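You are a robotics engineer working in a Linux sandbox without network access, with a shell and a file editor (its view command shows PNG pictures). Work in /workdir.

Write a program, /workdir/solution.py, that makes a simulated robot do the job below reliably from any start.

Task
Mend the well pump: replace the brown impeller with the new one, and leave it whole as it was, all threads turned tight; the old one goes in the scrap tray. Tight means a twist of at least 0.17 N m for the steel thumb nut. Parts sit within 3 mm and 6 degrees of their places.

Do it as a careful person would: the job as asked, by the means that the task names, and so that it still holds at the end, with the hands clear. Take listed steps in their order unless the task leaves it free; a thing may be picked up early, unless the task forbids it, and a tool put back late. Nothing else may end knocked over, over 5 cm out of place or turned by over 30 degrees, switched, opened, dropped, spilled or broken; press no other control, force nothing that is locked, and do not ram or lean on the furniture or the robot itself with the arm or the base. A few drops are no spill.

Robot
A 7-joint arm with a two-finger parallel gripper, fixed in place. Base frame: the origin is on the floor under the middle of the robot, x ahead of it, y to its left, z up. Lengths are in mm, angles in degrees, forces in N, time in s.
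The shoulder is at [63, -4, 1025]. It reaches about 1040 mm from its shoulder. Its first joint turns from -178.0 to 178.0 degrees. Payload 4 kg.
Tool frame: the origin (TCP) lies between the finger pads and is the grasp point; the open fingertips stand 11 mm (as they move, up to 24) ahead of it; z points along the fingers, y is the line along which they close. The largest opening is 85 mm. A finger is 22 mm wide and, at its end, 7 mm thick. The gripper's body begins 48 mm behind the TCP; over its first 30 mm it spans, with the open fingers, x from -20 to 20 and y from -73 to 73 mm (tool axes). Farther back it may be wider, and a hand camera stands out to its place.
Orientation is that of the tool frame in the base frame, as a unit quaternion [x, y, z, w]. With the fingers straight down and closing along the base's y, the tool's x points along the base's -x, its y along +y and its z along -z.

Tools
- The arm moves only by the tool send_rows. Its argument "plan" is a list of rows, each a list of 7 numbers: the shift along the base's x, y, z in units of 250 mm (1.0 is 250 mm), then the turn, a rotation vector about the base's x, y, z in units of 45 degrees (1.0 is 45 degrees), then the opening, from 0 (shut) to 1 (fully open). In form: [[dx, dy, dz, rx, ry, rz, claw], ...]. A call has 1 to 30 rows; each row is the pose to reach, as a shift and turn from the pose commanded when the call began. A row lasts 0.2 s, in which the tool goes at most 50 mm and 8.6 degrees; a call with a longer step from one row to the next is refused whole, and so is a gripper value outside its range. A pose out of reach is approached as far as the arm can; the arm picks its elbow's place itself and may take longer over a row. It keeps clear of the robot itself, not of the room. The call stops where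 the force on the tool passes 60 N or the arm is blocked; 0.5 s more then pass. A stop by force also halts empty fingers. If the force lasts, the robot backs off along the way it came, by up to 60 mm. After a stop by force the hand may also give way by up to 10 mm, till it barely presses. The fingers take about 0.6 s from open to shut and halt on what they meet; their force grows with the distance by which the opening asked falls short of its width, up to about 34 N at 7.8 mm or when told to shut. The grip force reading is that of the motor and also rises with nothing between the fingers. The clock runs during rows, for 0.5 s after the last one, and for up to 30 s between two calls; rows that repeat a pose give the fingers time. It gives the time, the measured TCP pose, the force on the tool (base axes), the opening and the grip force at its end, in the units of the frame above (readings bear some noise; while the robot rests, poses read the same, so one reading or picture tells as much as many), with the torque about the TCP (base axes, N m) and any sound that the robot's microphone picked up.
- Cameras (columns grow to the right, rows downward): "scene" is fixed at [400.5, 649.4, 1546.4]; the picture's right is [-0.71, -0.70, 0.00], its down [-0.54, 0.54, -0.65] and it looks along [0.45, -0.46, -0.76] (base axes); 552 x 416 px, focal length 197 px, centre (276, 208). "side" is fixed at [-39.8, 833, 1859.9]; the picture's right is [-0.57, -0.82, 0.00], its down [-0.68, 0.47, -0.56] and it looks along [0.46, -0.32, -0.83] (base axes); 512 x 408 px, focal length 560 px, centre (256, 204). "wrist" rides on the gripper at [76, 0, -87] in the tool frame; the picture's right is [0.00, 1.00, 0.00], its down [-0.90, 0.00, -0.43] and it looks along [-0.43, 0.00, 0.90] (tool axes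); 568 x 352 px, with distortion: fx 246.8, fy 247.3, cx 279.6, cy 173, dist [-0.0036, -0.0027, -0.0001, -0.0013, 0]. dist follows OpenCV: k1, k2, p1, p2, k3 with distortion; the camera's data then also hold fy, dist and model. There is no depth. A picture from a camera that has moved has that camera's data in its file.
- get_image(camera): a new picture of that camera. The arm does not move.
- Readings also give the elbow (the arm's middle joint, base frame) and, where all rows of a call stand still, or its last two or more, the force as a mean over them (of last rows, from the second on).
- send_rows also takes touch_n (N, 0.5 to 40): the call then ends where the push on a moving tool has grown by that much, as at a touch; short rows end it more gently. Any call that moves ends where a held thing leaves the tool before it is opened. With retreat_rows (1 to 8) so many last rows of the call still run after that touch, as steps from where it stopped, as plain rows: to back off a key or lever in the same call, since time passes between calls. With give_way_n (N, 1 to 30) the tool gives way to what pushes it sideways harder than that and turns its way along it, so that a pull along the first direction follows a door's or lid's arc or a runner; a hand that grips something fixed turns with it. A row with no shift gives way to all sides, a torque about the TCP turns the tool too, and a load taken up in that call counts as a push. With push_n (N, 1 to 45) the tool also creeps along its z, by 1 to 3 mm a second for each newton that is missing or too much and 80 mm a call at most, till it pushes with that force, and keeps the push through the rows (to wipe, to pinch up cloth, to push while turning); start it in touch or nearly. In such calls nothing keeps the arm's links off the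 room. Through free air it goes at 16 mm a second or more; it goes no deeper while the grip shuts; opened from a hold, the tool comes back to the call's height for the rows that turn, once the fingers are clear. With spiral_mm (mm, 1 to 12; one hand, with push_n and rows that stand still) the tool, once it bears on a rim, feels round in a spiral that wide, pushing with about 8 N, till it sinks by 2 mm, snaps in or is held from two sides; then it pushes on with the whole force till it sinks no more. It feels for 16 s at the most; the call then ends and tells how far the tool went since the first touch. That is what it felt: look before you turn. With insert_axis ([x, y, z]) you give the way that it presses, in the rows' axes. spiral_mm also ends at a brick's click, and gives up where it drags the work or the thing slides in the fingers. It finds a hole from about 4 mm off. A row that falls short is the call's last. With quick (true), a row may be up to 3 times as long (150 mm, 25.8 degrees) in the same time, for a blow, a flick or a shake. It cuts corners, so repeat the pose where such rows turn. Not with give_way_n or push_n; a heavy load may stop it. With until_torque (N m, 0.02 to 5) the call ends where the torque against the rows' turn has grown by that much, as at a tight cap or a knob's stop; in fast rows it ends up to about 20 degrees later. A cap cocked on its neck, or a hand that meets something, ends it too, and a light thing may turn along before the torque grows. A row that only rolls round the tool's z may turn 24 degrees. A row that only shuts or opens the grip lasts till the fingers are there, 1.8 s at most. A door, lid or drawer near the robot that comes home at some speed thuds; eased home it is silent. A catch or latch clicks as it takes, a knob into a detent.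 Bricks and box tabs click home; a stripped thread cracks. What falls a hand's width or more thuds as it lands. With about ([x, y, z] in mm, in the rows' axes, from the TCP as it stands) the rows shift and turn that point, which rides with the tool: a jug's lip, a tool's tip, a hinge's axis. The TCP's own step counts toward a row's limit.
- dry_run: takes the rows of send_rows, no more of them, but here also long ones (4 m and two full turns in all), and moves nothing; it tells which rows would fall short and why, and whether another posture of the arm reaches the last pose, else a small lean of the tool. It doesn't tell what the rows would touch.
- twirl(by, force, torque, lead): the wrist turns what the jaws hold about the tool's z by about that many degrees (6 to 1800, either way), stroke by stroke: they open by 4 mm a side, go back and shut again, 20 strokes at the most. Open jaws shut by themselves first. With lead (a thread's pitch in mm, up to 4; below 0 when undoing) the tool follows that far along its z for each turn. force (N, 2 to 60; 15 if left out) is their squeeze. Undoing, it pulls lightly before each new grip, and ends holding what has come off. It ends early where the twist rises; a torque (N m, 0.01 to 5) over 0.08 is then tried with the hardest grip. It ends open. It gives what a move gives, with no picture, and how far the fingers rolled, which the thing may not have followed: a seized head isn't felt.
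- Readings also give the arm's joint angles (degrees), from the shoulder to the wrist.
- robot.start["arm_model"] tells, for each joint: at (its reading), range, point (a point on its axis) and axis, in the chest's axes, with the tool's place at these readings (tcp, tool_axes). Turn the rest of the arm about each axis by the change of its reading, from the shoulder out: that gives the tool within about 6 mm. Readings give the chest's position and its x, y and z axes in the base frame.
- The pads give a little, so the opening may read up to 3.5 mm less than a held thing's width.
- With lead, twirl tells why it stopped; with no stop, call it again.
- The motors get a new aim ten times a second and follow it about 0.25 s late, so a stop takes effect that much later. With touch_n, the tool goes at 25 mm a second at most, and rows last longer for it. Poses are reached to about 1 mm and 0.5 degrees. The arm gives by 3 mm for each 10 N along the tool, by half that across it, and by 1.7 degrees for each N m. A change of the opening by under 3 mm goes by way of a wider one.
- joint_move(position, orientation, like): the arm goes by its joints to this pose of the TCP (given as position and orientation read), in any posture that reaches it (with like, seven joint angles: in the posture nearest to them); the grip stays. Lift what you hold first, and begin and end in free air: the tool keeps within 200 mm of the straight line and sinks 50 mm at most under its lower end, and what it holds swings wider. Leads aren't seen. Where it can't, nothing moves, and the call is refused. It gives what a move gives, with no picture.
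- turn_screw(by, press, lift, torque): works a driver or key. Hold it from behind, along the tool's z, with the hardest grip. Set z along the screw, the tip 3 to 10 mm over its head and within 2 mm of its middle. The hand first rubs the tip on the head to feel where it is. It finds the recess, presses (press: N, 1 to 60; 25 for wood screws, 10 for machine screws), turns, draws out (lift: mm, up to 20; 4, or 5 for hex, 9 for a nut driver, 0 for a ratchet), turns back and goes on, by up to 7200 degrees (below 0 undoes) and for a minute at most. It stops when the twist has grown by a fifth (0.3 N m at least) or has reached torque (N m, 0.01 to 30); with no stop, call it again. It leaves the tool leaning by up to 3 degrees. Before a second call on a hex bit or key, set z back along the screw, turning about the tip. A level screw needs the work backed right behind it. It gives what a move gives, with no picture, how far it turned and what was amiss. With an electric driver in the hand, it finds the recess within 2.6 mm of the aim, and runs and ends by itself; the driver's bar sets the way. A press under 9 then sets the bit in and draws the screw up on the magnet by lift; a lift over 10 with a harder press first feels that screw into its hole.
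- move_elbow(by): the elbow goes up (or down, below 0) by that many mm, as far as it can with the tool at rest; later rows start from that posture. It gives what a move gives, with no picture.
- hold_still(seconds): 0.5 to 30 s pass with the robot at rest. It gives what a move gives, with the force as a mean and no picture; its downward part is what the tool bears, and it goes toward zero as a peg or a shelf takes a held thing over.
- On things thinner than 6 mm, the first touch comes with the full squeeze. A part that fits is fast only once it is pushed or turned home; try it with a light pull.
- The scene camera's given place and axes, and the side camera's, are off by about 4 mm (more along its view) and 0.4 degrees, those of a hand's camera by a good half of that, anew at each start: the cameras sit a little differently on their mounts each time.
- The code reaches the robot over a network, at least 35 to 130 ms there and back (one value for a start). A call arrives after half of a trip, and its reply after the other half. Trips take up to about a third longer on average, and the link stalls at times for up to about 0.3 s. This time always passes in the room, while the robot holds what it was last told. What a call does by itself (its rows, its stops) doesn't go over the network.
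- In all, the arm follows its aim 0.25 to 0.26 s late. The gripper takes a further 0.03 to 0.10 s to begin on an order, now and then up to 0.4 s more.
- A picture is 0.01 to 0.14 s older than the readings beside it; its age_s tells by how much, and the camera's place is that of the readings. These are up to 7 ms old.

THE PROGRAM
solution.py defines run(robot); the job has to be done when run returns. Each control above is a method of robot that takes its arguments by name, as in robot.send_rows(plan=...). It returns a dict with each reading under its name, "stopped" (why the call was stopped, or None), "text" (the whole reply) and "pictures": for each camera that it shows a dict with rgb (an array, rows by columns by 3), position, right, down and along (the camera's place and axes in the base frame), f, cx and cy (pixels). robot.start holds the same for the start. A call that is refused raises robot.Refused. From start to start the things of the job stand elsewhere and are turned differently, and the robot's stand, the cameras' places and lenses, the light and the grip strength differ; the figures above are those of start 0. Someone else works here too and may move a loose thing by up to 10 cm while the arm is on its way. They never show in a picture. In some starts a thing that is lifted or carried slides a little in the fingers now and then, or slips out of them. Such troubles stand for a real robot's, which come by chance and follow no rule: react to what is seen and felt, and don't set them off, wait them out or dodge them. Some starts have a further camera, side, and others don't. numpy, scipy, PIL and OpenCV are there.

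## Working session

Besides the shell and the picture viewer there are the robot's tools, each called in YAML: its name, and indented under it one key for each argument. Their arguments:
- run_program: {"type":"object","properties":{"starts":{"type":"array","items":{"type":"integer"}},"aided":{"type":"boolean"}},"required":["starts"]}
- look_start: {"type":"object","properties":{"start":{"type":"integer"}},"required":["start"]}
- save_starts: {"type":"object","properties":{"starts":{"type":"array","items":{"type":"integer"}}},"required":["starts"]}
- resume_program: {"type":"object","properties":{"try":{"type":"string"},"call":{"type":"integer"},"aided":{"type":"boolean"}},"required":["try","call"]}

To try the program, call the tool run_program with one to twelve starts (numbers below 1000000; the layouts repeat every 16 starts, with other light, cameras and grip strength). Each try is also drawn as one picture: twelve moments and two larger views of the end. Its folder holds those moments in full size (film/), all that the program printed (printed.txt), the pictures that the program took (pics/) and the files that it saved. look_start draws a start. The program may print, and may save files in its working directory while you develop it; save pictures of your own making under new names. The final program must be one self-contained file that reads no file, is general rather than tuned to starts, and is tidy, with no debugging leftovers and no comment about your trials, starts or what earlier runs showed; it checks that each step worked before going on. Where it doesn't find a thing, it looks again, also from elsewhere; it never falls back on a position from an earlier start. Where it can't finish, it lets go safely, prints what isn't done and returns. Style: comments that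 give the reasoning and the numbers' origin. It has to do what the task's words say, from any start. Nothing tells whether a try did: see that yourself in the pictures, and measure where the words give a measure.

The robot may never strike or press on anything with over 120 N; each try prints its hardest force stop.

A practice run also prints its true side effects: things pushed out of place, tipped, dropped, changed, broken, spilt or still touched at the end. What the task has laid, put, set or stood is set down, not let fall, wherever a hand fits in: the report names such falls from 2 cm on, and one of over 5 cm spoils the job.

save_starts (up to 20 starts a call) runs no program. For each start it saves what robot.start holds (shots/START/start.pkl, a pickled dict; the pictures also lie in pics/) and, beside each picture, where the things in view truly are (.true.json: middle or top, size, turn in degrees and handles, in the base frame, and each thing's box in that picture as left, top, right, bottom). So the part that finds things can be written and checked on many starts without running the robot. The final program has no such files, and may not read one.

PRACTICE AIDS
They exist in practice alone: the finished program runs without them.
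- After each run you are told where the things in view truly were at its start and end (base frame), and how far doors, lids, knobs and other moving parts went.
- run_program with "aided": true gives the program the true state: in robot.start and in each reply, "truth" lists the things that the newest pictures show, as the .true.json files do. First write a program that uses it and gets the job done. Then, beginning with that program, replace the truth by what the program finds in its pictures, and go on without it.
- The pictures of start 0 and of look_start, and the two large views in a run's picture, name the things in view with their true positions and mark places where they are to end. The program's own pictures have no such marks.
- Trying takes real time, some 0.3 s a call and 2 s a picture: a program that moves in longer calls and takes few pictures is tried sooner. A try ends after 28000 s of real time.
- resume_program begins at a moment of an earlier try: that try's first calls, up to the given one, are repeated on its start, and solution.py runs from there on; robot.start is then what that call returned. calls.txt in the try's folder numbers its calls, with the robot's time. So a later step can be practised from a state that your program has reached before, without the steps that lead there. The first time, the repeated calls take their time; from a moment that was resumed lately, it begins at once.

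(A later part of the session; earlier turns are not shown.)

resume_program:
  try: "048_start11004"
  call: 144
  aided: true

```text
start 11004: the program ran to its end; ended at 1603 s after 677 calls; force stops 0; side effects: none; picture: runs/049_start11004/film.png
truly, at the start (base frame, mm): impeller middle [689.0, -9.0, 729.0], turned 98.0 degrees; steel sleeve middle [615.0, -60.0, 803.0], turned -90.0 degrees; brass pump head middle [615.0, -60.0, 859.0], turned -90.0 degrees; steel thumb nut middle [615.0, -8.0, 860.0], turned -90.0 degrees; steel thumb nut middle [615.0, -112.0, 860.0], turned -90.0 degrees; scrap tray top [529.0, 160.0, 724.0], turned -38.0 degrees; scrap tray middle [529.0, 160.0, 734.0], turned -38.0 degrees
truly, at the end (base frame, mm): impeller middle [615.0, -60.0, 822.0], turned -90.0 degrees; steel sleeve middle [615.0, -61.0, 803.0], turned -91.0 degrees; brass pump head middle [615.0, -61.0, 859.0], turned -91.0 degrees; steel thumb nut middle [615.0, -8.0, 860.0], turned 109.0 degrees; steel thumb nut middle [615.0, -112.0, 860.0], turned 103.0 degrees; brown impeller middle [529.0, 159.0, 733.0], turned 4.0 degrees; scrap tray top [529.0, 160.0, 724.0], turned -38.0 degrees; scrap tray middle [529.0, 160.0, 734.0], turned -38.0 degrees
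The nuts bear a twist of 0.41 and 0.35 N m.
The pump is mended.
```

```bash
cd /workdir && grep -n -A9 "PUSH" runs/049_start11004/log.txt | cut -c1-190 | head -40; grep -n "SEEK\|any_grip\|!!" runs/049_start11004/log.txt | cut -c1-150
```

```text
36:  == SEEK nut pump-rel [-48.65 -77.3   11.3 ] tilt 90 ('err', array([3.9, 1.7, 0.6]), 'true tilt', 90)
40:  == any_grip (nut) -> (P([ 694.06 -108.95  752.4 ] yaw 13.3 tilt 180.0), 23.50)  
90:  == SEEK nut pump-rel [-18.41  94.87   7.5 ] tilt 180 ('err', array([-0.03,  0.87, -0.6 ]), 'true tilt', 180)
96:  == any_grip (nut) -> (P([513.61 -84.38 746.19] yaw -135.0 tilt 140.0), 23.50)  
186:  == SEEK nut pump-rel [-13.38  96.18  11.3 ] tilt 90 ('err', array([-0.74,  0.83,  0.6 ]), 'true tilt', 90)
192:  == any_grip (nut) -> (P([517.01 -57.87 747.49] yaw 95.5 tilt 140.0), 23.50)  
```

```bash
cd /workdir && cat build.sh && ls src dev && wc -l src/*.py && awk 'length>120 {print FILENAME": "FNR}' src/[a-h]_*.py
```

```text
#!/bin/sh
# build.sh [final | drop | tumble]
cd /workdir
if [ "$1" = final ]; then cat src/[a-y]_*.py > solution.py; else cat src/[a-z]_*.py > solution.py; echo "_MODE = '$1'; _P = ${2:-0.6}" >> solution.py; fi
python -c "import ast;ast.parse(open('solution.py').read())" && wc -l solution.py
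dev:
arm.py
cmp.py
cmpseek.py
ed.py
ends.py
ev.sh
final_v1.py
final_v2.py
final_v3.py
final_v4.py
final_v5.py
final_v6.py
lg.sh
lib0.py
lib1.py
mont.py
nutfeat.py
nutfeat2.py
nutreg.py
nutset.py
nutshow.py
off.py
reg.py
resume.py
src_v4
src_v7
t.py
vis0.py

src:
a_base.py
b_shapes.py
c_view.py
d_survey.py
e_hand.py
f_bench.py
g_plan.py
h_job.py
z_dev.py
   115 src/a_base.py
   126 src/b_shapes.py
   251 src/c_view.py
    41 src/d_survey.py
   250 src/e_hand.py
   359 src/f_bench.py
   223 src/g_plan.py
   640 src/h_job.py
   168 src/z_dev.py
  2173 total
```

```bash
cd /workdir && cat src/h_job.py
```

```text
# ---------------------------------------------------------------- the job

class Job:
    STROKE = 2 * Hand.TWIST
    PITCH = 1.0   # of the M6 rods
    THREAD = 6.0  # how far a nut rises before it is off its thread
    SHORT = 0.25  # the gap under a nut that is run down but not yet tightened
    # N m. A reading has a noise of 0.025, so FIRM is well over the 0.17 asked for. At about 0.4
    # the pads slip on the nut, so they can't strip its thread.
    FIRM, TIGHT = 0.24, 0.32
    # An impeller's hub reads about 14 mm between the pads in line with the flats of its bore, and up to
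    # 16 otherwise. Pads that are off the flats keep twisting it, which can jam it on the shaft.
    FLATS = 14.4

    def __init__(self, robot):
        self.robot, self.hand = robot, Hand(robot)
        self.bench = None
        self.left = ['find the parts', 'scrap the brown impeller', 'fit the new impeller', 'close the pump',
                     'tighten the nuts', 'check the scrap tray']

    def run(self):
        self.survey()
        self.left.pop(0)
        *off, old = self.strip()
        self.left.pop(0)
        self.new.seat, self.new.yaw = old.seat, old.yaw
        self.carry(self.new, self.refit)
        self.left.pop(0)
        for part in reversed(off):
            self.carry(part, self.screw_on if part.shape is NUT else self.refit)
        self.left.pop(0)
        self.tighten_all()
        self.left.pop(0)
        self.travel(self.over(old.pose.place), 85)
        if not self.in_tray(old):
            self.carry(old, self.scrap)
        self.left.pop(0)

    def carry(self, part, deliver):
        """Bring the part where it belongs. If it is lost on the way, get it back."""
        hand = self.hand
        for _ in range(10):
            try:
                self.fetch(part)
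                if deliver(part):
                    return
            except Lost:
                print(f'The {part.name} is neither in the fingers nor in its place; looking for it.')
                hand.load = None
                self.seek(part, hand.pose.place)
        raise Failed(f'the {part.name} could not be put in its place')

    # ------------------------------------------------------------ finding things

    def find_pump(self):
        """Roughly where the pump stands, and the two views that bear it out."""
        hand = self.hand
        height = hand.pose.place[2]
        views = [View(picture) for picture in self.robot.start['pictures'].values()]
        ahead = hand.bearing(hand.pose.place)
        for aside in (None, 0, 35, -35, 70, -70):
            if aside is not None:  # look again from elsewhere, feeling for walls on the way
                place = hand.shoulder + 450 * level(hand.bearing(hand.aim.place))
                hand.move(Pose([*place[:2], height], hand.aim.turn), step=5, touch_n=6)
                hand.swing(ahead + aside, touch_n=6)
                views = [hand.look(), View(self.robot.get_image(camera='scene')['pictures']['scene'])]
            score, pump = spot_pump(views, Grid(hand.shoulder, 900, 10), range(500, 941, 20), range(0, 180, 15))
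            if score < 0.1:
                continue
            hand.swing(hand.bearing(pump.place))
            hand.straighten()
            # From two sides, with the pump in the middle of the picture and the hand over the leaflet.
            views = []
            for twist in sorted((-120, 120), key=lambda t: abs(t - hand.twist(hand.aim))):
                yaw = hand.bearing(pump.place) + 180 + twist
                place = pump.place - 85 * level(yaw)
                place[2] = max(place[2] + 330, height - 130)
                hand.fly(hand.within_reach(hand_down(place, yaw)), 85)
                views.append(hand.look())
            score, pump = spot_pump(views, Grid(pump.place, 220, 4), pump.place[2] + np.arange(-72, 73, 6),
                                    pump.yaw + np.arange(-16, 17, 4))
            if score > 0.3:
                return pump, views
        raise Failed('the pump is not to be seen')

    def survey(self):
        hand = self.hand
        pump, views = self.find_pump()
        # Close views from all round: what the camera's error does to one, it undoes in the opposite one.
        for twists in ((135, 45, -45, -135), (100, 0, -100)):
            for twist in np.array(twists) * np.sign(hand.twist(hand.aim)):
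                yaw = hand.bearing(pump.place) + 180 + twist
                tool = hand.within_reach(hand_down(pump.place + 35 * level(yaw) + 210 * UP, yaw))
                if hand.aim.place[2] > tool.place[2] + 40:
                    hand.fly(tool.shifted(30 * UP))
                    if not hand.move(tool, step=5, touch_n=6):
                        raise Failed('something stands higher than the pump should')
                hand.fly(tool)
                views.append(hand.look())
                hand.mind_elbow()
            hand.mount, found, miss = calibrate(views, pump)
            if miss < 1:
                break
        else:
            raise Failed('the pump does not look as it should')
        pump = self.touch_height(found)
        for view in views:
            view.remount(hand.mount)

        self.bench = bench = Bench(pump, hand)
        self.nuts = [Part('nut', NUT, pump * Pose([u, 0, NUT_SEAT])) for u in (-ROD_SPAN, ROD_SPAN)]
        self.head = Part('head', HEAD, pump * Pose(HEAD_SEAT * UP), 'brass')
        self.sleeve = Part('sleeve', SLEEVE, pump * Pose(SLEEVE_SEAT * UP))
        self.stages = [(Part('diffuser', DIFFUSER, pump * Pose((DIFFUSER_SEAT + STAGE * k) * UP), 'black'),
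                        Part('impeller', IMPELLER, pump * Pose((IMPELLER_SEAT + STAGE * k) * UP), 'white'))
                       for k in reversed(range(STAGES))]
        self.new = Part('new impeller', IMPELLER, colour='white')
        bench.things += [*self.nuts, self.head, self.sleeve, *sum(self.stages, ()), self.new]
        for view in views:
            bench.take_stock(view)
        if bench.tray.pose is None:
            self.seek_tray(pump.place)
        score, pose = best(bench.find(self.new, view, pump.place, 300) for view in views)
        if score > SURE:
            bench.enter(self.new, pose)
        else:
            self.seek(self.new, pump.place)

    def touch_height(self, pump):
        """Pictures from straight above can't tell the table's height from the camera's. The shut
        fingertips on a nut's top can; the pump's pose and the camera's mount are put right by it."""
        hand = self.hand
        top = min((pump([u, 0, NUT_SEAT + NUT.height]) for u in (-ROD_SPAN, ROD_SPAN)),
                  key=lambda place: length(place - hand.shoulder))
        error = self.touch(top)
        if error is None:
            raise Failed('no nut is felt where one is seen')
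        hand.mount[:3] += error * hand.look().camera.turn.inv().apply(UP)
        return pump.shifted(error * UP)

    def touch(self, top):
        """Feel with the shut fingertips how much higher than this place a nut's top is; None if it is not there."""
        hand = self.hand
        touching = hand.twisted(top + fingertip(0) * UP, hand.twist(hand.aim))
        hand.fly(touching.shifted(42 * UP))
        hand.fingers(0)
        hand.fly(touching.shifted(13 * UP), step=15)
        error = None if hand.rise(-26, step=2, touch_n=4) else hand.pose.place[2] - touching.place[2]
        hand.rise(42)
        return error

    def look(self, part=None):
        """A picture in which to see this part. The map is brought up to date from it."""
        view = self.hand.look()
        self.bench.take_stock(view)
        view.cover(self.bench.skins(part))
        return view

    def vantages(self, place):
        """Views of the table from high up: first round this place, then all round the pump."""
        hand, bench = self.hand, self.bench
        side = level(hand.bearing(bench.pump.place) + 90)
        now = float(np.clip(hand.twist(hand.aim), -120, 120))
        for target, twist in [(place, now), (place, now - math.copysign(120, now)),
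                              (bench.pump.place + 230 * side, -90), (bench.pump.place - 230 * side, 90),
                              (bench.pump.place, 0), (bench.pump.place + 100 * side, 120),
                              (bench.pump.place - 100 * side, -120)]:
            yaw = hand.bearing(target) + 180 + twist
            over = bench.drawn_in(np.array([*target[:2], bench.z + 320]) - 40 * level(yaw))
            self.travel(hand.within_reach(hand.twisted(over, twist)), None if hand.load else 85)
            yield self.look()

    def seek_tray(self, place):
        if not any(self.bench.track_tray(view) for view in self.vantages(place)):
            raise Failed('the scrap tray is not to be seen')

    def sides(self, place):
        """The hand's yaws for looking at a place from three sides, the nearest first."""
        hand = self.hand
        return hand.bearing(place) + 180 + np.array([120, 0, -120]) * math.copysign(1, hand.twist(hand.aim))

    def pump_views(self, part):
        """Views of the pump from 45 mm over its spout; from lower down, the fingers hide the rods' ends."""
        place, views = self.bench.pump([0, 0, HEAD_SEAT + HEAD.height + HOVER]), []
        for yaw in self.sides(place):
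            self.travel(self.hand.within_reach(hand_down(place, yaw)), 85)
            views.append(self.look(part))
        return views

    def close_views(self, part, place):
        """Views of a place from three sides. Where there is room, the hand comes down warily to
        just over the part's size: from higher up, a nut is only 15 pixels wide."""
        hand, bench, views = self.hand, self.bench, []
        size = math.hypot(2 * part.shape.radius, part.shape.height)
        for yaw in self.sides(place):
            self.travel(self.over(place - 30 * level(yaw), yaw), 85)
            heights = np.arange(bench.z + size + HOVER, hand.aim.place[2], 30)
            lows = [hand_down([*hand.aim.place[:2], z], yaw) for z in heights]
            room = Room(bench, part)
            low = next((tool for tool in lows if room.crowding(tool, 85) < 60), None)
            if low:
                hand.move(low, step=5, touch_n=6)
            views.append(self.look(part))
        return views

    def sightings(self, part, place):
        """(match, pose) for each place where a part that was last known about here may have got to."""
        bench, tried = self.bench, []
        at_pump = length((place - bench.pump.place)[:2]) < 110
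        if at_pump and part.seat:
            yield bench.perched(part, self.pump_views(part))
        for _ in self.vantages(place):
            yield 0.0, None
            for spot in bench.lump_places(place)[:5]:
                # A lump seems to shift, or goes, when it is seen from another side.
                if any(length(spot - old) < 25 for old in tried) or bench.lump_at(spot) is None:
                    continue
                views = self.close_views(part, spot)
                tried += [spot, bench.lump_at(spot, spot)]
                yield bench.lying(part, views, bench.grounds(tried[-1]), Part.RESTS[part.shape])
        if part.seat and not at_pump:
            yield bench.perched(part, self.pump_views(part))

    def seek(self, part, place):
        if part.pose:
            part.misses.append(part.pose(part.shape.middle))
        part.pose, part.held, found = None, None, []
        for score, pose in self.sightings(part, place):
            # Something else may look like it, so each miss at a place counts against that place.
            misses = sum(length(pose(part.shape.middle) - miss) < 10 for miss in part.misses) if pose else 0
            found.append((score - 0.05 * misses, pose))
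            # The longer nothing better turns up, the less is asked of the best so far.
            if best(found)[0] > max(SURE + 0.04 - 0.02 * len(found), LIKELY + 0.05):
                break
        score, pose = best(found)
        if score < FAINT:
            raise Failed(f'the {part.name} is not to be seen')
        self.bench.enter(part, pose)

    def confirm(self, part):
        """Look whether the part still lies where it did; if not, find it. What has fallen over shows less well."""
        before = part.pose
        score, pose = self.bench.check(part, self.look(part))
        if score < (LIKELY - 0.05 if before.tilt < 8 else FAINT):
            self.seek(part, before.place)
            return False
        part.pose = pose
        return length(pose.place - before.place) < 6

    def in_tray(self, part):
        self.confirm(part)
        inside = self.bench.tray.pose.inverse()(part.pose(part.shape.middle))
        return (np.abs(inside) < [TRAY_SIZE[0] / 2, TRAY_SIZE[1] / 2, TRAY.height]).all()

    def check_hold(self, part):
        view = self.look(part)
        part.held = self.bench.in_hand(part, view)
        return view

    # ------------------------------------------------------------ carrying things

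    def clear_height(self, goal):
        """The TCP's height at which the hand and its load pass over everything on the way to the goal."""
        hand, bench, hang = self.hand, self.bench, 0.0
        for tool in (hand.aim, hand_down(goal.place, 0), goal):
            tool = Pose(np.zeros(3), tool.turn)
            hang = max(hang, -lowest(tool, 0))
            if hand.load:  # it may slide down by some 8 mm
                hang = max(hang, 8 - (tool * hand.load.held)(hand.load.shape.rims)[:, 2].min())
        way = np.zeros(bench.top.shape, bool)
        way[bench.grid.cells(np.linspace(hand.aim.place, goal.place, 100))] = True
        off, unknown = bench.grid.away(way), np.minimum(bench.unknown(), 270)  # the leaflet's height
        # The camera reaches out by 110 mm, at 70 mm over the TCP.
        return bench.z + 12 + max(max(bench.stands(hand.load).max(), unknown[off < 55].max()) + hang,
                                  unknown[off < 120].max() - 70)

    def over(self, place, yaw=None):
        """The hand at that height over this place, or, if that is too far off, pointing at it."""
        hand = self.hand
        if yaw is None:
            yaw = hand.bearing(place) + 180 + np.clip(hand.twist(hand.aim), -140, 140)
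        place = self.bench.drawn_in(place)
        tool = hand.within_reach(hand_down([*place[:2], self.clear_height(hand_down(place, yaw))], yaw))
        wrist = tool([0, 0, -Hand.WRIST])
        return tool.turned(Rotation.align_vectors([place - wrist], [-UP])[0], wrist)

    def travel(self, goal, opening=None):
        """Up, across, and down to the goal. The hand doesn't cross while it leans, nor turn near a wall."""
        hand, height = self.hand, self.clear_height(goal)
        turns = abs(hand.twist(goal) - hand.twist(hand.aim)) > 15
        if hand.aim.place[2] < height - 3 and not hand.rise(height - hand.aim.place[2], step=15):
            if hand.now['stopped']:
                raise Failed('the hand is held down')
        for tool in (hand.aim, goal):
< truncated lines 295-336 >
...l, and is found anew."""
        hand = self.hand
        self.travel(goal.shifted(25 * UP))
        bears = not hand.move(goal.shifted(-(slack + 7) * UP), step=3, touch_n=4)
        if not bears or hand.pose.place[2] > goal.place[2] + slack:
            return False
        pose = hand.pose * part.held
        self.let_go(part, upright([*pose.place[:2], goal(part.held.place)[2]], pose.yaw))
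        if pose.tilt > 12:
            self.seek(part, pose.place)
        return True

    def park(self, part):
        bench = self.bench
        for slack in (5, 15, 15, 15):
            keep_clear = [thing.pose.place for thing in (self.new, bench.tray) if thing.pose]
            goal = Room(bench, part).parking(keep_clear)
            self.travel(self.over(goal.place, facing(goal)))
            self.check_hold(part)
            goal = Room(bench, part).parking(keep_clear)
            if self.set_down(part, goal, slack):
                return True
            bench.lumps[bench.grid.off(goal(part.held.place)) < 25] = True
        raise Failed(f'the {part.name} could not be set down')

    def nudge(self, part, start, shift):
        """Move the part gently with the shut fingertips, and find it again."""
        hand = self.hand
        self.travel(start.shifted(HOVER * UP), 0)
        if hand.creep(start, (10,)):
            if not hand.move(start.shifted(-2 * UP), step=2, touch_n=4):
                hand.rise(-1.5)  # about 5 N on its top; the pads hold better than the table does
            hand.move(hand.aim.shifted(shift), step=5, touch_n=10)
        hand.rise(HOVER)
        self.seek(part, part.pose.place + shift)

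    def fetch(self, part):
        """Pick the part up in the plain grip, wherever it lies by now. If it is on its side or hard
        to get at, it is first taken by any grip and stood in the open, as often as that needs."""
        bench = self.bench
        for attempt in range(15):
            if part.pose is part.seat:
                return self.take(part)
            # Look from the height of the pump, and again from close by: someone may have moved it.
            goal = Room(bench, part).plain_grip()
            self.travel(self.over(part.pose(part.shape.middle), goal and facing(goal)), 85)
            if not self.confirm(part):
                continue
            room = Room(bench, part)
            plain = room.plain_grip()
            goal, width = (plain, part.width) if plain else room.any_grip() or (None, 0)
            if goal is None:
                self.nudge(part, *room.stroke())
                continue
            grip = part.pose.inverse() * goal
            self.travel(goal * Pose(-HOVER * UP), width + GAPE)
            if not self.confirm(part):
                continue
            pose = part.pose
            if self.grip(part, pose, pose * grip, width):
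                if plain and part.shape is NUT and length(pose.place - part.seat.place) < self.THREAD + 2:
                    self.unscrew(part, self.THREAD)
                if part.colour == 'brown' and (plain or attempt > 3):  # scrap may lie any way up
                    return
                if not plain:
                    self.park(part)
                elif part.shape is IMPELLER and self.hand.opening > self.FLATS and attempt < 8:
                    self.check_hold(part)  # which shows the way round it is
                    self.let_go(part, self.hand.pose * part.held)
                else:
                    return
            else:
                self.seek(part, pose.place)
        raise Failed(f'the {part.name} could not be picked up')

    # ------------------------------------------------------------ taking the pump apart

    def strip(self):
        """Take parts off, down to the brown impeller, which goes in the tray. Gives them in order."""
        off = []
        for part in (*self.nuts, self.head, self.sleeve, *sum(self.stages, ())):
            try:
                self.carry(part, lambda part: self.scrap(part) if part.colour == 'brown' else self.park(part))
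            except Failed:  # what has slipped into a corner of the tray may stay there
                if not (part.colour == 'brown' and part.pose and self.in_tray(part)):
                    raise
            off.append(part)
            if part.colour == 'brown':
                return off
        raise Failed('there is no brown impeller in the pump')

    def take(self, part):
        """Take a part from its seat. The head is gripped by two flats of its boss; the parts under
        it 30 degrees off the line of the rods, so that neither rod hides them from the camera."""
        hand, bench, shape = self.hand, self.bench, part.shape
        if shape is NUT:
            part.yaw = hand.bearing(part.seat.place) + 180 - Hand.TWIST
        else:
            yaws = bench.pump.yaw + np.array((90, -90) if shape is HEAD else (30, -30, 150, -150))
            part.yaw = min(yaws, key=lambda yaw: abs(hand.twist(hand_down(bench.pump.place, yaw))))
        for _ in range(3):
            self.travel(hand_down(part.seat.place + (part.hold + HOVER) * UP, part.yaw), part.width + GAPE)
            view = self.look(part)
            pose = fit([view], shape, part.seat, [1, 1, 0, 0, 0, 1.0 * (shape is HEAD)])
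            if shape is IMPELLER:
                part.colour = 'brown'
                if not bench.looks_like(part, view, pose):
                    part.colour = 'white'
            if self.grip(part, pose, hand_down(pose.place + part.hold * UP, part.yaw), part.width):
                if shape is NUT:
                    part.seat = Pose((part.seat.place + pose.place) / 2, part.seat.turn)
                    self.unscrew(part, 0.0)
                return
        raise Failed(f'the {part.name} could not be gripped')

    def regrip(self, nut, twist, raised):
        """Open, turn back to this twist, and shut again; raised is how far the nut is off its seat."""
        hand = self.hand
        goal = hand.twisted(nut.seat.place + (nut.hold + raised) * UP, twist)
        hand.fingers(nut.width + 8)
        hand.settle()
        turn = twist - hand.twist(hand.aim)
        count = math.ceil(abs(turn) / 12) or 1
        hand.send([((goal.place - hand.aim.place) * t, -hand.aim.axis * turn * t)
                   for t in np.arange(1, count + 1) / count])
        hand.fingers(0)
        if abs(hand.opening - nut.width) > 3:
            raise Lost
        self.hold(nut, nut.seat.shifted(raised * UP))
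        nut.pose = nut.seat

    def pulls_free(self):
        """Pull lightly: 6 mm of the arm's give is about 15 N. If the nut holds, go back."""
        hand = self.hand
        before = hand.pose.place[2]
        hand.rise(6, step=3, rest=1)
        if hand.pose.place[2] > before + 4:
            return True
        hand.rise(-6)
        return False

    def unscrew(self, nut, raised):
        rise = self.PITCH * self.STROKE / 360
        for _ in range(15):
            if raised > self.THREAD - 0.5 and self.pulls_free():
                nut.pose = None
                return
            self.regrip(nut, -Hand.TWIST, raised)
            self.hand.roll(self.STROKE, rise)
            raised = min(raised + rise, self.THREAD)
        raise Failed('a nut does not come off')

    def scrap(self, old):
        bench = self.bench
        for slack in (5, 15, 15, 15):
            self.travel(self.over(bench.tray.pose.place).shifted(30 * UP))
            if not bench.track_tray(self.check_hold(old)):
                self.seek_tray(bench.tray.pose.place)
            shifts = lattice(12, 24, 12, 0)
            places = bench.tray.pose(shifts + TRAY_FLOOR * UP)
            goal = Room(bench, old).putting(places, np.linalg.norm(shifts, axis=1), leans=range(0, 36, 4))
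            if goal and self.set_down(old, goal, slack):
                return self.in_tray(old)
        raise Failed('the brown impeller could not be laid in the tray')

    # ------------------------------------------------------------ putting the pump together

    def tool_for(self, part, place, yaw):
        """The tool's pose, at about this yaw, in which the held part stands upright at the place."""
        turn = hand_down(place, yaw).turn
        turn = Rotation.align_vectors([UP], [(turn * part.held.turn).apply(UP)])[0] * turn
        return Pose(place - turn.apply(part.held.place), turn)

    def lower_onto(self, part, yaw, meets, home):
        """Lower the held part over its seat. meets is the height of its underside at which it
        first comes on something, and home that at which it is down. Tells whether it got there."""
        hand = self.hand
        place = np.array([*part.seat.place[:2], self.bench.z + home])
        entry = max(meets, SHAFT_TOP) - home

        def short():
            return hand.pose.place[2] - goal.place[2]

        for turn in (0, 12, -12):  # each try looks anew how the part is held
            self.travel(self.tool_for(part, place + (entry + 22) * UP, yaw))
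            self.check_hold(part)
            if lean(part.held) > 12:
                break
            if part.shape is IMPELLER:
                # The six-sided bore has 8 degrees of play, so the shaft won't set it true. Pads on its flats
                # tell the way round it is to 2 degrees; a picture only to 10, hence the turns to either side.
                own = facing(hand.pose) + 90 if part.gripped <= self.FLATS else (hand.pose * part.held).yaw - turn
                yaw = facing(hand.pose) + wrap(part.seat.yaw - own, 60)
            elif part.shape is HEAD:
                yaw = facing(hand.pose) + wrap(part.seat.yaw - (hand.pose * part.held).yaw, 180)
            goal = self.tool_for(part, place, yaw)
            hand.creep(goal, [entry + 13, *(meets - home + np.array([9, 5, 2]))])
            hand.move(goal.shifted(-6 * UP), step=3, touch_n=10)
            if short() > 2.5:
                hand.send([(np.zeros(3), np.zeros(3))] * 2, push_n=10, spiral_mm=4)
            if short() > 2.5:
                hand.rise(-short() - 6, step=3, touch_n=10)
            # What is well on the shaft and sticks is held askew by the fingers; let go, it slides home.
            if short() < 2.5 or (part.shape is IMPELLER and short() < meets - home - 8):
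                return True
        self.park(part)  # to grip it afresh
        return False

    def refit(self, part):
        home = part.seat.place[2] - self.bench.z
        meets = {HEAD: ROD_TOP - 13, SLEEVE: SHAFT_TOP - 9, DIFFUSER: home + STAGE, IMPELLER: SHAFT_TOP}[part.shape]
        if not self.lower_onto(part, part.yaw, meets, home):
            return False
        self.let_go(part, part.seat)
        if self.bench.check(part, self.look(part), 2)[0] < LIKELY - 0.1:
            raise Lost
        return True

    def screw_on(self, nut):
        """Start the nut and run it down till it is just short of the head. If one were tightened
        while the other ear is free, it would lever the head up out of the sleeve."""
        hand, gap = self.hand, self.THREAD
        if not self.lower_onto(nut, hand.bearing(nut.seat.place) + 180 + Hand.TWIST, ROD_TOP, NUT_SEAT + gap):
            return False
        for _ in range(5):
            self.regrip(nut, Hand.TWIST, gap)
            if gap > self.THREAD - self.PITCH:
                hand.rise(-2)  # about 5 N, so that the thread takes
            # The first run stays well short, since only a touch tells where the nut has got to.
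            angle = 360 * (gap - (1.5 if gap > 3 else self.SHORT)) / self.PITCH
            while angle > 0:
                stroke = min(angle, self.STROKE)
                hand.roll(-stroke, -self.PITCH * stroke / 360)
                angle, gap = angle - stroke, gap - self.PITCH * stroke / 360
                if angle > 0:
                    self.regrip(nut, Hand.TWIST, gap)
            self.let_go(nut, nut.seat)
            gap = self.touch(nut.seat([0, 0, NUT.height]))
            if gap is None:
                raise Lost
            if gap < 2 * self.SHORT:
                return True
            self.come_down_on(nut, gap)
        raise Failed('a nut does not run down its thread')

    def come_down_on(self, nut, raised):
        """Put the open fingers round a nut that is on its thread, with a whole stroke ahead."""
        goal = self.hand.twisted(nut.seat.place + (nut.hold + raised) * UP, Hand.TWIST)
        self.travel(goal.shifted(HOVER * UP), nut.width + 8)
        if not self.hand.creep(goal, (20, 3)):
            raise Failed('the fingers do not get round a nut')

    def tighten(self, nut):
        """Turn in small steps till the nut is tight, or has been firm for 60 degrees, over which the
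        twist would grow by 0.9 N m if the pads held. Gives how far it turned before it was firm,
        and the most twist that it bore."""
        hand, firm, twist = self.hand, None, 0.0
        self.come_down_on(nut, self.SHORT)
        self.regrip(nut, Hand.TWIST, self.SHORT)
        for angle in range(5, 900, 5):
            if hand.twist(hand.aim) < 5 - Hand.TWIST:
                self.regrip(nut, Hand.TWIST, self.SHORT)
            hand.roll(-5, step=2.5)
            twist = max(twist, hand.now['ft_torque'][2])
            if firm is None and twist > self.FIRM:
                firm = angle
            if twist > self.TIGHT or (firm and angle >= firm + 60):
                self.let_go(nut, nut.seat)
                return firm, twist
        raise Failed('a nut does not get tight')

    def tighten_all(self):
        """Each nut in turn, till both are found still tight: 35 degrees are the give of the pads and the arm."""
        done = []
        for nut in self.nuts * 5:
            done.append(self.tighten(nut))
            angles, twists = zip(*done[-2:])
            if len(done) > 2 and max(angles) <= 35:
                print('The nuts bear a twist of {:.2f} and {:.2f} N m.'.format(*twists))
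                return
        raise Failed('the nuts do not stay tight')

    def withdraw(self):
        """Leave nothing in the hand, and the hand clear."""
        hand, part = self.hand, self.hand.load
        if self.bench is None:
            return
        if part and part.pose is None:
            try:
                self.park(part)
            except (Failed, Lost):
                if hand.load and hand.opening > 6:  # lay it on whatever is below
                    hand.move(Pose([*hand.aim.place[:2], self.bench.z], hand.aim.turn), step=5, touch_n=4)
        hand.fingers(max(hand.asked, hand.opening + 8))
        hand.rise(max(self.clear_height(hand.aim) + 40 - hand.aim.place[2], 1), step=25)


def run(robot):
    job = Job(robot)
    for step in (job.run, job.withdraw):
        try:
            step()
        except (Failed, Lost, robot.Refused) as trouble:
            print(f'Stopped: {str(trouble) or "a part is not where it should be"}.')
    print('Not done: ' + ', '.join(job.left) + '.' if job.left else 'The pump is mended.')
```

```bash
cd /workdir && cat src/z_dev.py
```

```text
# ======== development logging (not part of the final program)
import pickle, sys, time, traceback
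np.set_printoptions(suppress=True, precision=2, linewidth=250)
def _log(*a): print(*a, file=open('log.txt', 'a'))
def _stack():
    f, names = sys._getframe(2), []
    while f:
        if isinstance(f.f_locals.get('self'), (Job, Hand)) and not f.f_code.co_name.startswith(('_', '<')): names.append(f.f_code.co_name)
        f = f.f_back
    return [n for n in names[::-1] if n not in ('run', 'strip', 'carry')]
_SKIP = ('time', 'position', 'orientation', 'ft_', 'opening', 'grip_force', 'joint angles', 'elbow', 'chest', 'joints allow', 'truth', 'stopped', 'mean force', 'stops so far')
class _Robot:
    def __init__(s, r): s.r, s.start, s.Refused, s.n, s.calls, s.now = r, r.start, r.Refused, 0, 0, r.start
    fate, rng = {}, None
    def inject(s, job, st, kw):
        part, hand = job.hand.load, job.hand
        if s.rng is None: s.rng = np.random.default_rng(int(np.asarray(s.start['pictures']['wrist']['rgb']).sum()) + int(100 * _P))
        if _MODE == 'near':
            if not part or part.pose or 'fetch' in st or not ('travel' in st or 'creep' in st): return
            key = (id(part), 'lower_onto' in st); plan = [list(x) for x in kw['plan']]
            if key not in s.fate: s.fate[key] = s.rng.uniform(0, 30) if s.rng.random() < _P else None
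            if s.fate[key] is None: return
            ends = [length((hand.aim.place + 250 * np.array(r[:3]) - job.bench.pump.place)[:2] - (part.seat.place - job.bench.pump.place)[:2]) for r in plan]
            if key[1]: ks = [k for k, e in enumerate(ends) if e < s.fate[key] * 0.7 + 1]
            elif s.fate[key] < 15: ks = [int(s.rng.integers(0, len(plan)))]
            else: ks = [k for k, e in enumerate(ends) if e > s.fate[key] - 15]
            if not ks: return
            s.fate[key] = None; plan = plan[:ks[0] + 1]; plan += [plan[-1][:6] + [min((hand.opening + 10) / 85, 1)]]
            s.r.send_rows(plan=plan); s.r.send_rows(plan=[[0, 0, 0.08 * t, 0, 0, 0, plan[-1][6]] for t in (1, 2)])
            r = dict(s.r.send_rows(plan=[[0, 0, 0, 0, 0, 0, 0]])); r['stopped'] = 'injected'; s.calls += 2
            _log('  == INJECT', part.name, 'pump-rel', job.bench.pump.inverse()(r['position']))
            return r
        if not part or part.pose or 'travel' not in st or 'fetch' in st: return
        key = (id(part), 'lower_onto' in st)
        if key not in s.fate: s.fate[key] = [s.rng.integers(0, 2) if s.rng.random() < _P else -1]
        plan = [list(x) for x in kw['plan']]; wide = min((hand.opening + 14) / 85, 1)
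        if _MODE == 'drop':
            if len(plan) < 4: return
            s.fate[key][0] -= 1
            if s.fate[key][0] != -1: return
            k = s.rng.integers(1, len(plan) - 1); plan = plan[:k + 2]
            for row in plan[k:]: row[6] = wide
            s.r.send_rows(plan=plan); s.calls += 1
        else:
            if s.fate[key][0] < 0 or 'set_down' not in st or 'scrap' in st: return
            s.fate[key][0] = -1; angle = s.rng.uniform(45, 95); y = hand.pose.turn.apply([0, 1, 0])
            way = [[0, 0, 0, *(y * angle * t / 45), 0] for t in np.linspace(0, 1, 14)[1:]]
            drop = max(0, hand.pose.place[2] - job.bench.z - 130) / 250
            s.r.send_rows(plan=[[0, 0, -drop * t, *w[3:]] for t, w in zip(np.linspace(0, 1, 14)[1:], way)])
            s.r.send_rows(plan=[[0, 0, 0, 0, 0, 0, 1]] * 3)
            s.r.send_rows(plan=[[0, 0, drop * t, *(-np.array(w[3:6])), 1] for t, w in zip(np.linspace(0, 1, 14)[1:], way)]); s.calls += 3
        r = dict(s.r.send_rows(plan=[[0, 0, 0, 0, 0, 0, 0]])); r['stopped'] = 'injected'
        _log('  == INJECT', part.name, 'pump-rel', job.bench.pump.inverse()(r['position']))
        return r
    def __getattr__(s, name):
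        def call(**kw):
            st = _stack(); job = _Robot.job
            r = (name == 'send_rows' and _MODE in ('drop', 'tumble', 'near') and s.inject(job, st, kw)) or getattr(s.r, name)(**kw); s.calls += 1
            if name == 'get_image':
                d = dict(r); d['arm'] = {k: v for k, v in s.now.items() if k not in ('pictures', 'truth')}; d['mount'] = job.hand.mount.copy(); d['stack'] = st
                pq = lambda p: None if p is None else (p.place, p.turn.as_quat())
                if job.bench:
                    d['pump'] = pq(job.bench.pump); d['top'] = np.packbits(job.bench.top); d['lumps'] = np.packbits(job.bench.lumps)
                    d['things'] = [(t.name, t.colour, pq(t.pose), pq(t.seat), pq(t.held), t is job.hand.load) for t in job.bench.things]
                f, part = sys._getframe(1), None
                while f and part is None: part = f.f_locals.get('part'); f = f.f_back
                d['part'] = job.bench.things.index(part) if job.bench and part in job.bench.things else None
                tag = [n for n in st if n not in ('look',)]
                fn = f"{s.n:03d}_{tag[-1] if tag else ''}_{part.name.replace(' ', '') if part else ''}.pkl"; s.n += 1
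                pickle.dump(d, open(fn, 'wb')); _log(f'#{s.calls} PIC', fn)
                s.truth = r.get('truth') or []
            else:
                s.now = r; t = Pose(r['position'], Rotation.from_quat(r['orientation']))
                _log(f'#{s.calls}', '>'.join(st[:-1] if name == 'send_rows' else st), f"t{r['time']:.0f}", r['position'], f"y{facing(t):.1f} l{180 - t.tilt:.1f}", *(['J', r['joint angles']] if 'survey' in st else []), 'F', r['ft_force'], 'Tz', r['ft_torque'][2], 'op', r['opening'],
                     {k: v for k, v in kw.items() if k != 'plan'} or '', (r['stopped'] or '').split('; the comm')[0])
                if 'stops so far' in r['text'] and r['text'].split('stops so far')[1][:40] != getattr(_Robot, 'hard', ''): _Robot.hard = r['text'].split('stops so far')[1][:40]; _log('  !! HARD', _Robot.hard.split(chr(10))[0])
                for x in r['text'].split('\n'):
                    if not x.startswith(_SKIP): _log('    |', x)
            return r
        return call
def _short(x):
    if isinstance(x, Pose): return f'P({x.place} yaw {x.yaw:.1f} tilt {x.tilt:.1f})'
    if isinstance(x, (tuple, list)): return '(' + ', '.join(_short(i) for i in x) + ')'
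    if isinstance(x, (float, np.floating)): return f'{x:.2f}'
    if isinstance(x, Part): return x.name
    return '' if isinstance(x, View) else str(x)
def _trace(owner, name):
    fn = owner[name] if isinstance(owner, dict) else getattr(owner, name)
    def g(*a, **k):
        parts = [x for x in a if isinstance(x, Part)] or ([a[0].part] if isinstance(a[0], Room) else [])
        before = parts[0].held if parts else None
        caller = sys._getframe(1).f_code.co_name
        t0 = time.process_time()
        try: r = fn(*a, **k)
        except Exception as e:
            _log('  !!', name, _short(parts), repr(e)); raise
        if (name == 'check' and caller == 'take_stock' and r[0] >= LIKELY) or (name == 'lying' and caller != 'sightings'): return r
        t0 = time.process_time() - t0
        if name == 'seek':
            part = parts[0]; mid = part.pose(part.shape.middle)
            T = [t for t in getattr(a[0].robot, 'truth', []) if 'centre' in t and part.name.split()[-1] in t['name']]
            t = min(T, key=lambda t: length(t['centre'] - mid)) if T else None
            _log('  == SEEK', part.name, 'pump-rel', a[0].bench.pump.inverse()(mid), f'tilt {part.pose.tilt:.0f}', t and ('err', t['centre'] - mid, 'true tilt', t['tilt'])); return r
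        _log('  ==', name, _short(parts), '->', _short(r), *(['was', _short(before)] if name == 'in_hand' else []), f'[{t0:.0f}s]' if t0 > 2 else '', caller if name in ('check', 'find') else '')
        return r
    if isinstance(owner, dict): owner[name] = g
    else: setattr(owner, name, g)
for _n in ('spot_pump', 'calibrate'): _trace(globals(), _n)
for _n in ('grip', 'set_down', 'lower_onto', 'tighten', 'pulls_free', 'seek', 'touch', 'refit', 'screw_on', 'scrap'): _trace(Job, _n)
for _n in ('find', 'check', 'lying', 'perched', 'in_hand'): _trace(Bench, _n)
for _n in ('parking', 'any_grip'): _trace(Room, _n)
_init, _run = Job.__init__, run
def _init2(self, robot): _Robot.job = self; _init(self, robot)
Job.__init__ = _init2
def run(robot):
    try: _run(_Robot(robot))
    except Exception: print(traceback.format_exc()[-900:]); _log(traceback.format_exc())

_park, _stance = Job.park, stance
def _anti(part, held, opening):
    down = hand_down(np.zeros(3), 0).turn
    def option(turn):
        tool = part.shape.resting(turn * held.turn, np.zeros(3)) * held.inverse(); drop = max(0, -lowest(tool, opening))
        return 180 - (tool * held).tilt + 3 * drop, tool.shifted((drop + 0.01) * UP)
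    return min((option(down * spin(0, a, 0)) for a in range(-45, 61, 5)), key=lambda o: o[0])
def _park2(self, part):
    global stance
    r = _park(self, part)
    if _MODE == 'flip' and sys._getframe(1).f_code.co_name == '<lambda>' and part.name in _P and part is not self.nuts[0]:
        for lie in range(_P[part.name]):
            _log('  == LIE', lie)
            if part.shape is HEAD:
                stance = _anti
                plain = Room(self.bench, part).plain_grip()
                goal, width = (plain, part.width) if plain else Room(self.bench, part).any_grip()
            else:
                part.pose = part.pose * Pose(part.shape.height * UP, spin(180, 0, 0))
                goal, width = Room(self.bench, part).any_grip()
            self.travel(goal * Pose(-HOVER * UP), width + GAPE)
            if self.grip(part, part.pose, goal, width): _park(self, part)
            stance = _stance
        _log('  == TRUE')
        self.carry(part, lambda part: _park(self, part))
        if part.name == list(_P)[-1]: raise Failed('end of test')
    return r
Job.park = _park2

_pushed = set()
def _unless(fn):
    return lambda self: None if _MODE == 'push' and id(self.part) not in _pushed else fn(self)
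Room.plain_grip, Room.any_grip = _unless(Room.plain_grip), _unless(Room.any_grip)
_push = Job.nudge
def _push2(self, part, start, shift):
    _pushed.add(id(part)); _log('  == PUSH', part.name, part.pose(part.shape.middle), 'from', start.place, 'by', shift)
    return _push(self, part, start, shift)
Job.nudge = _push2

_survey, _spot, _spots = Job.survey, spot_pump, []
def _survey2(self):
    _survey(self)
    if _MODE in ('survey', 'blind'):
        print('joints', self.hand.now['joint angles'], 'pump', self.bench.pump.place, 'new', self.new.pose.place); self.left = ['-']; raise Failed('end of test')
Job.survey = _survey2
def spot_pump(*a):
    _spots.append(1); r = _spot(*a)
    return (0.0, r[1]) if _MODE == 'blind' and len(_spots) <= _P else r
```

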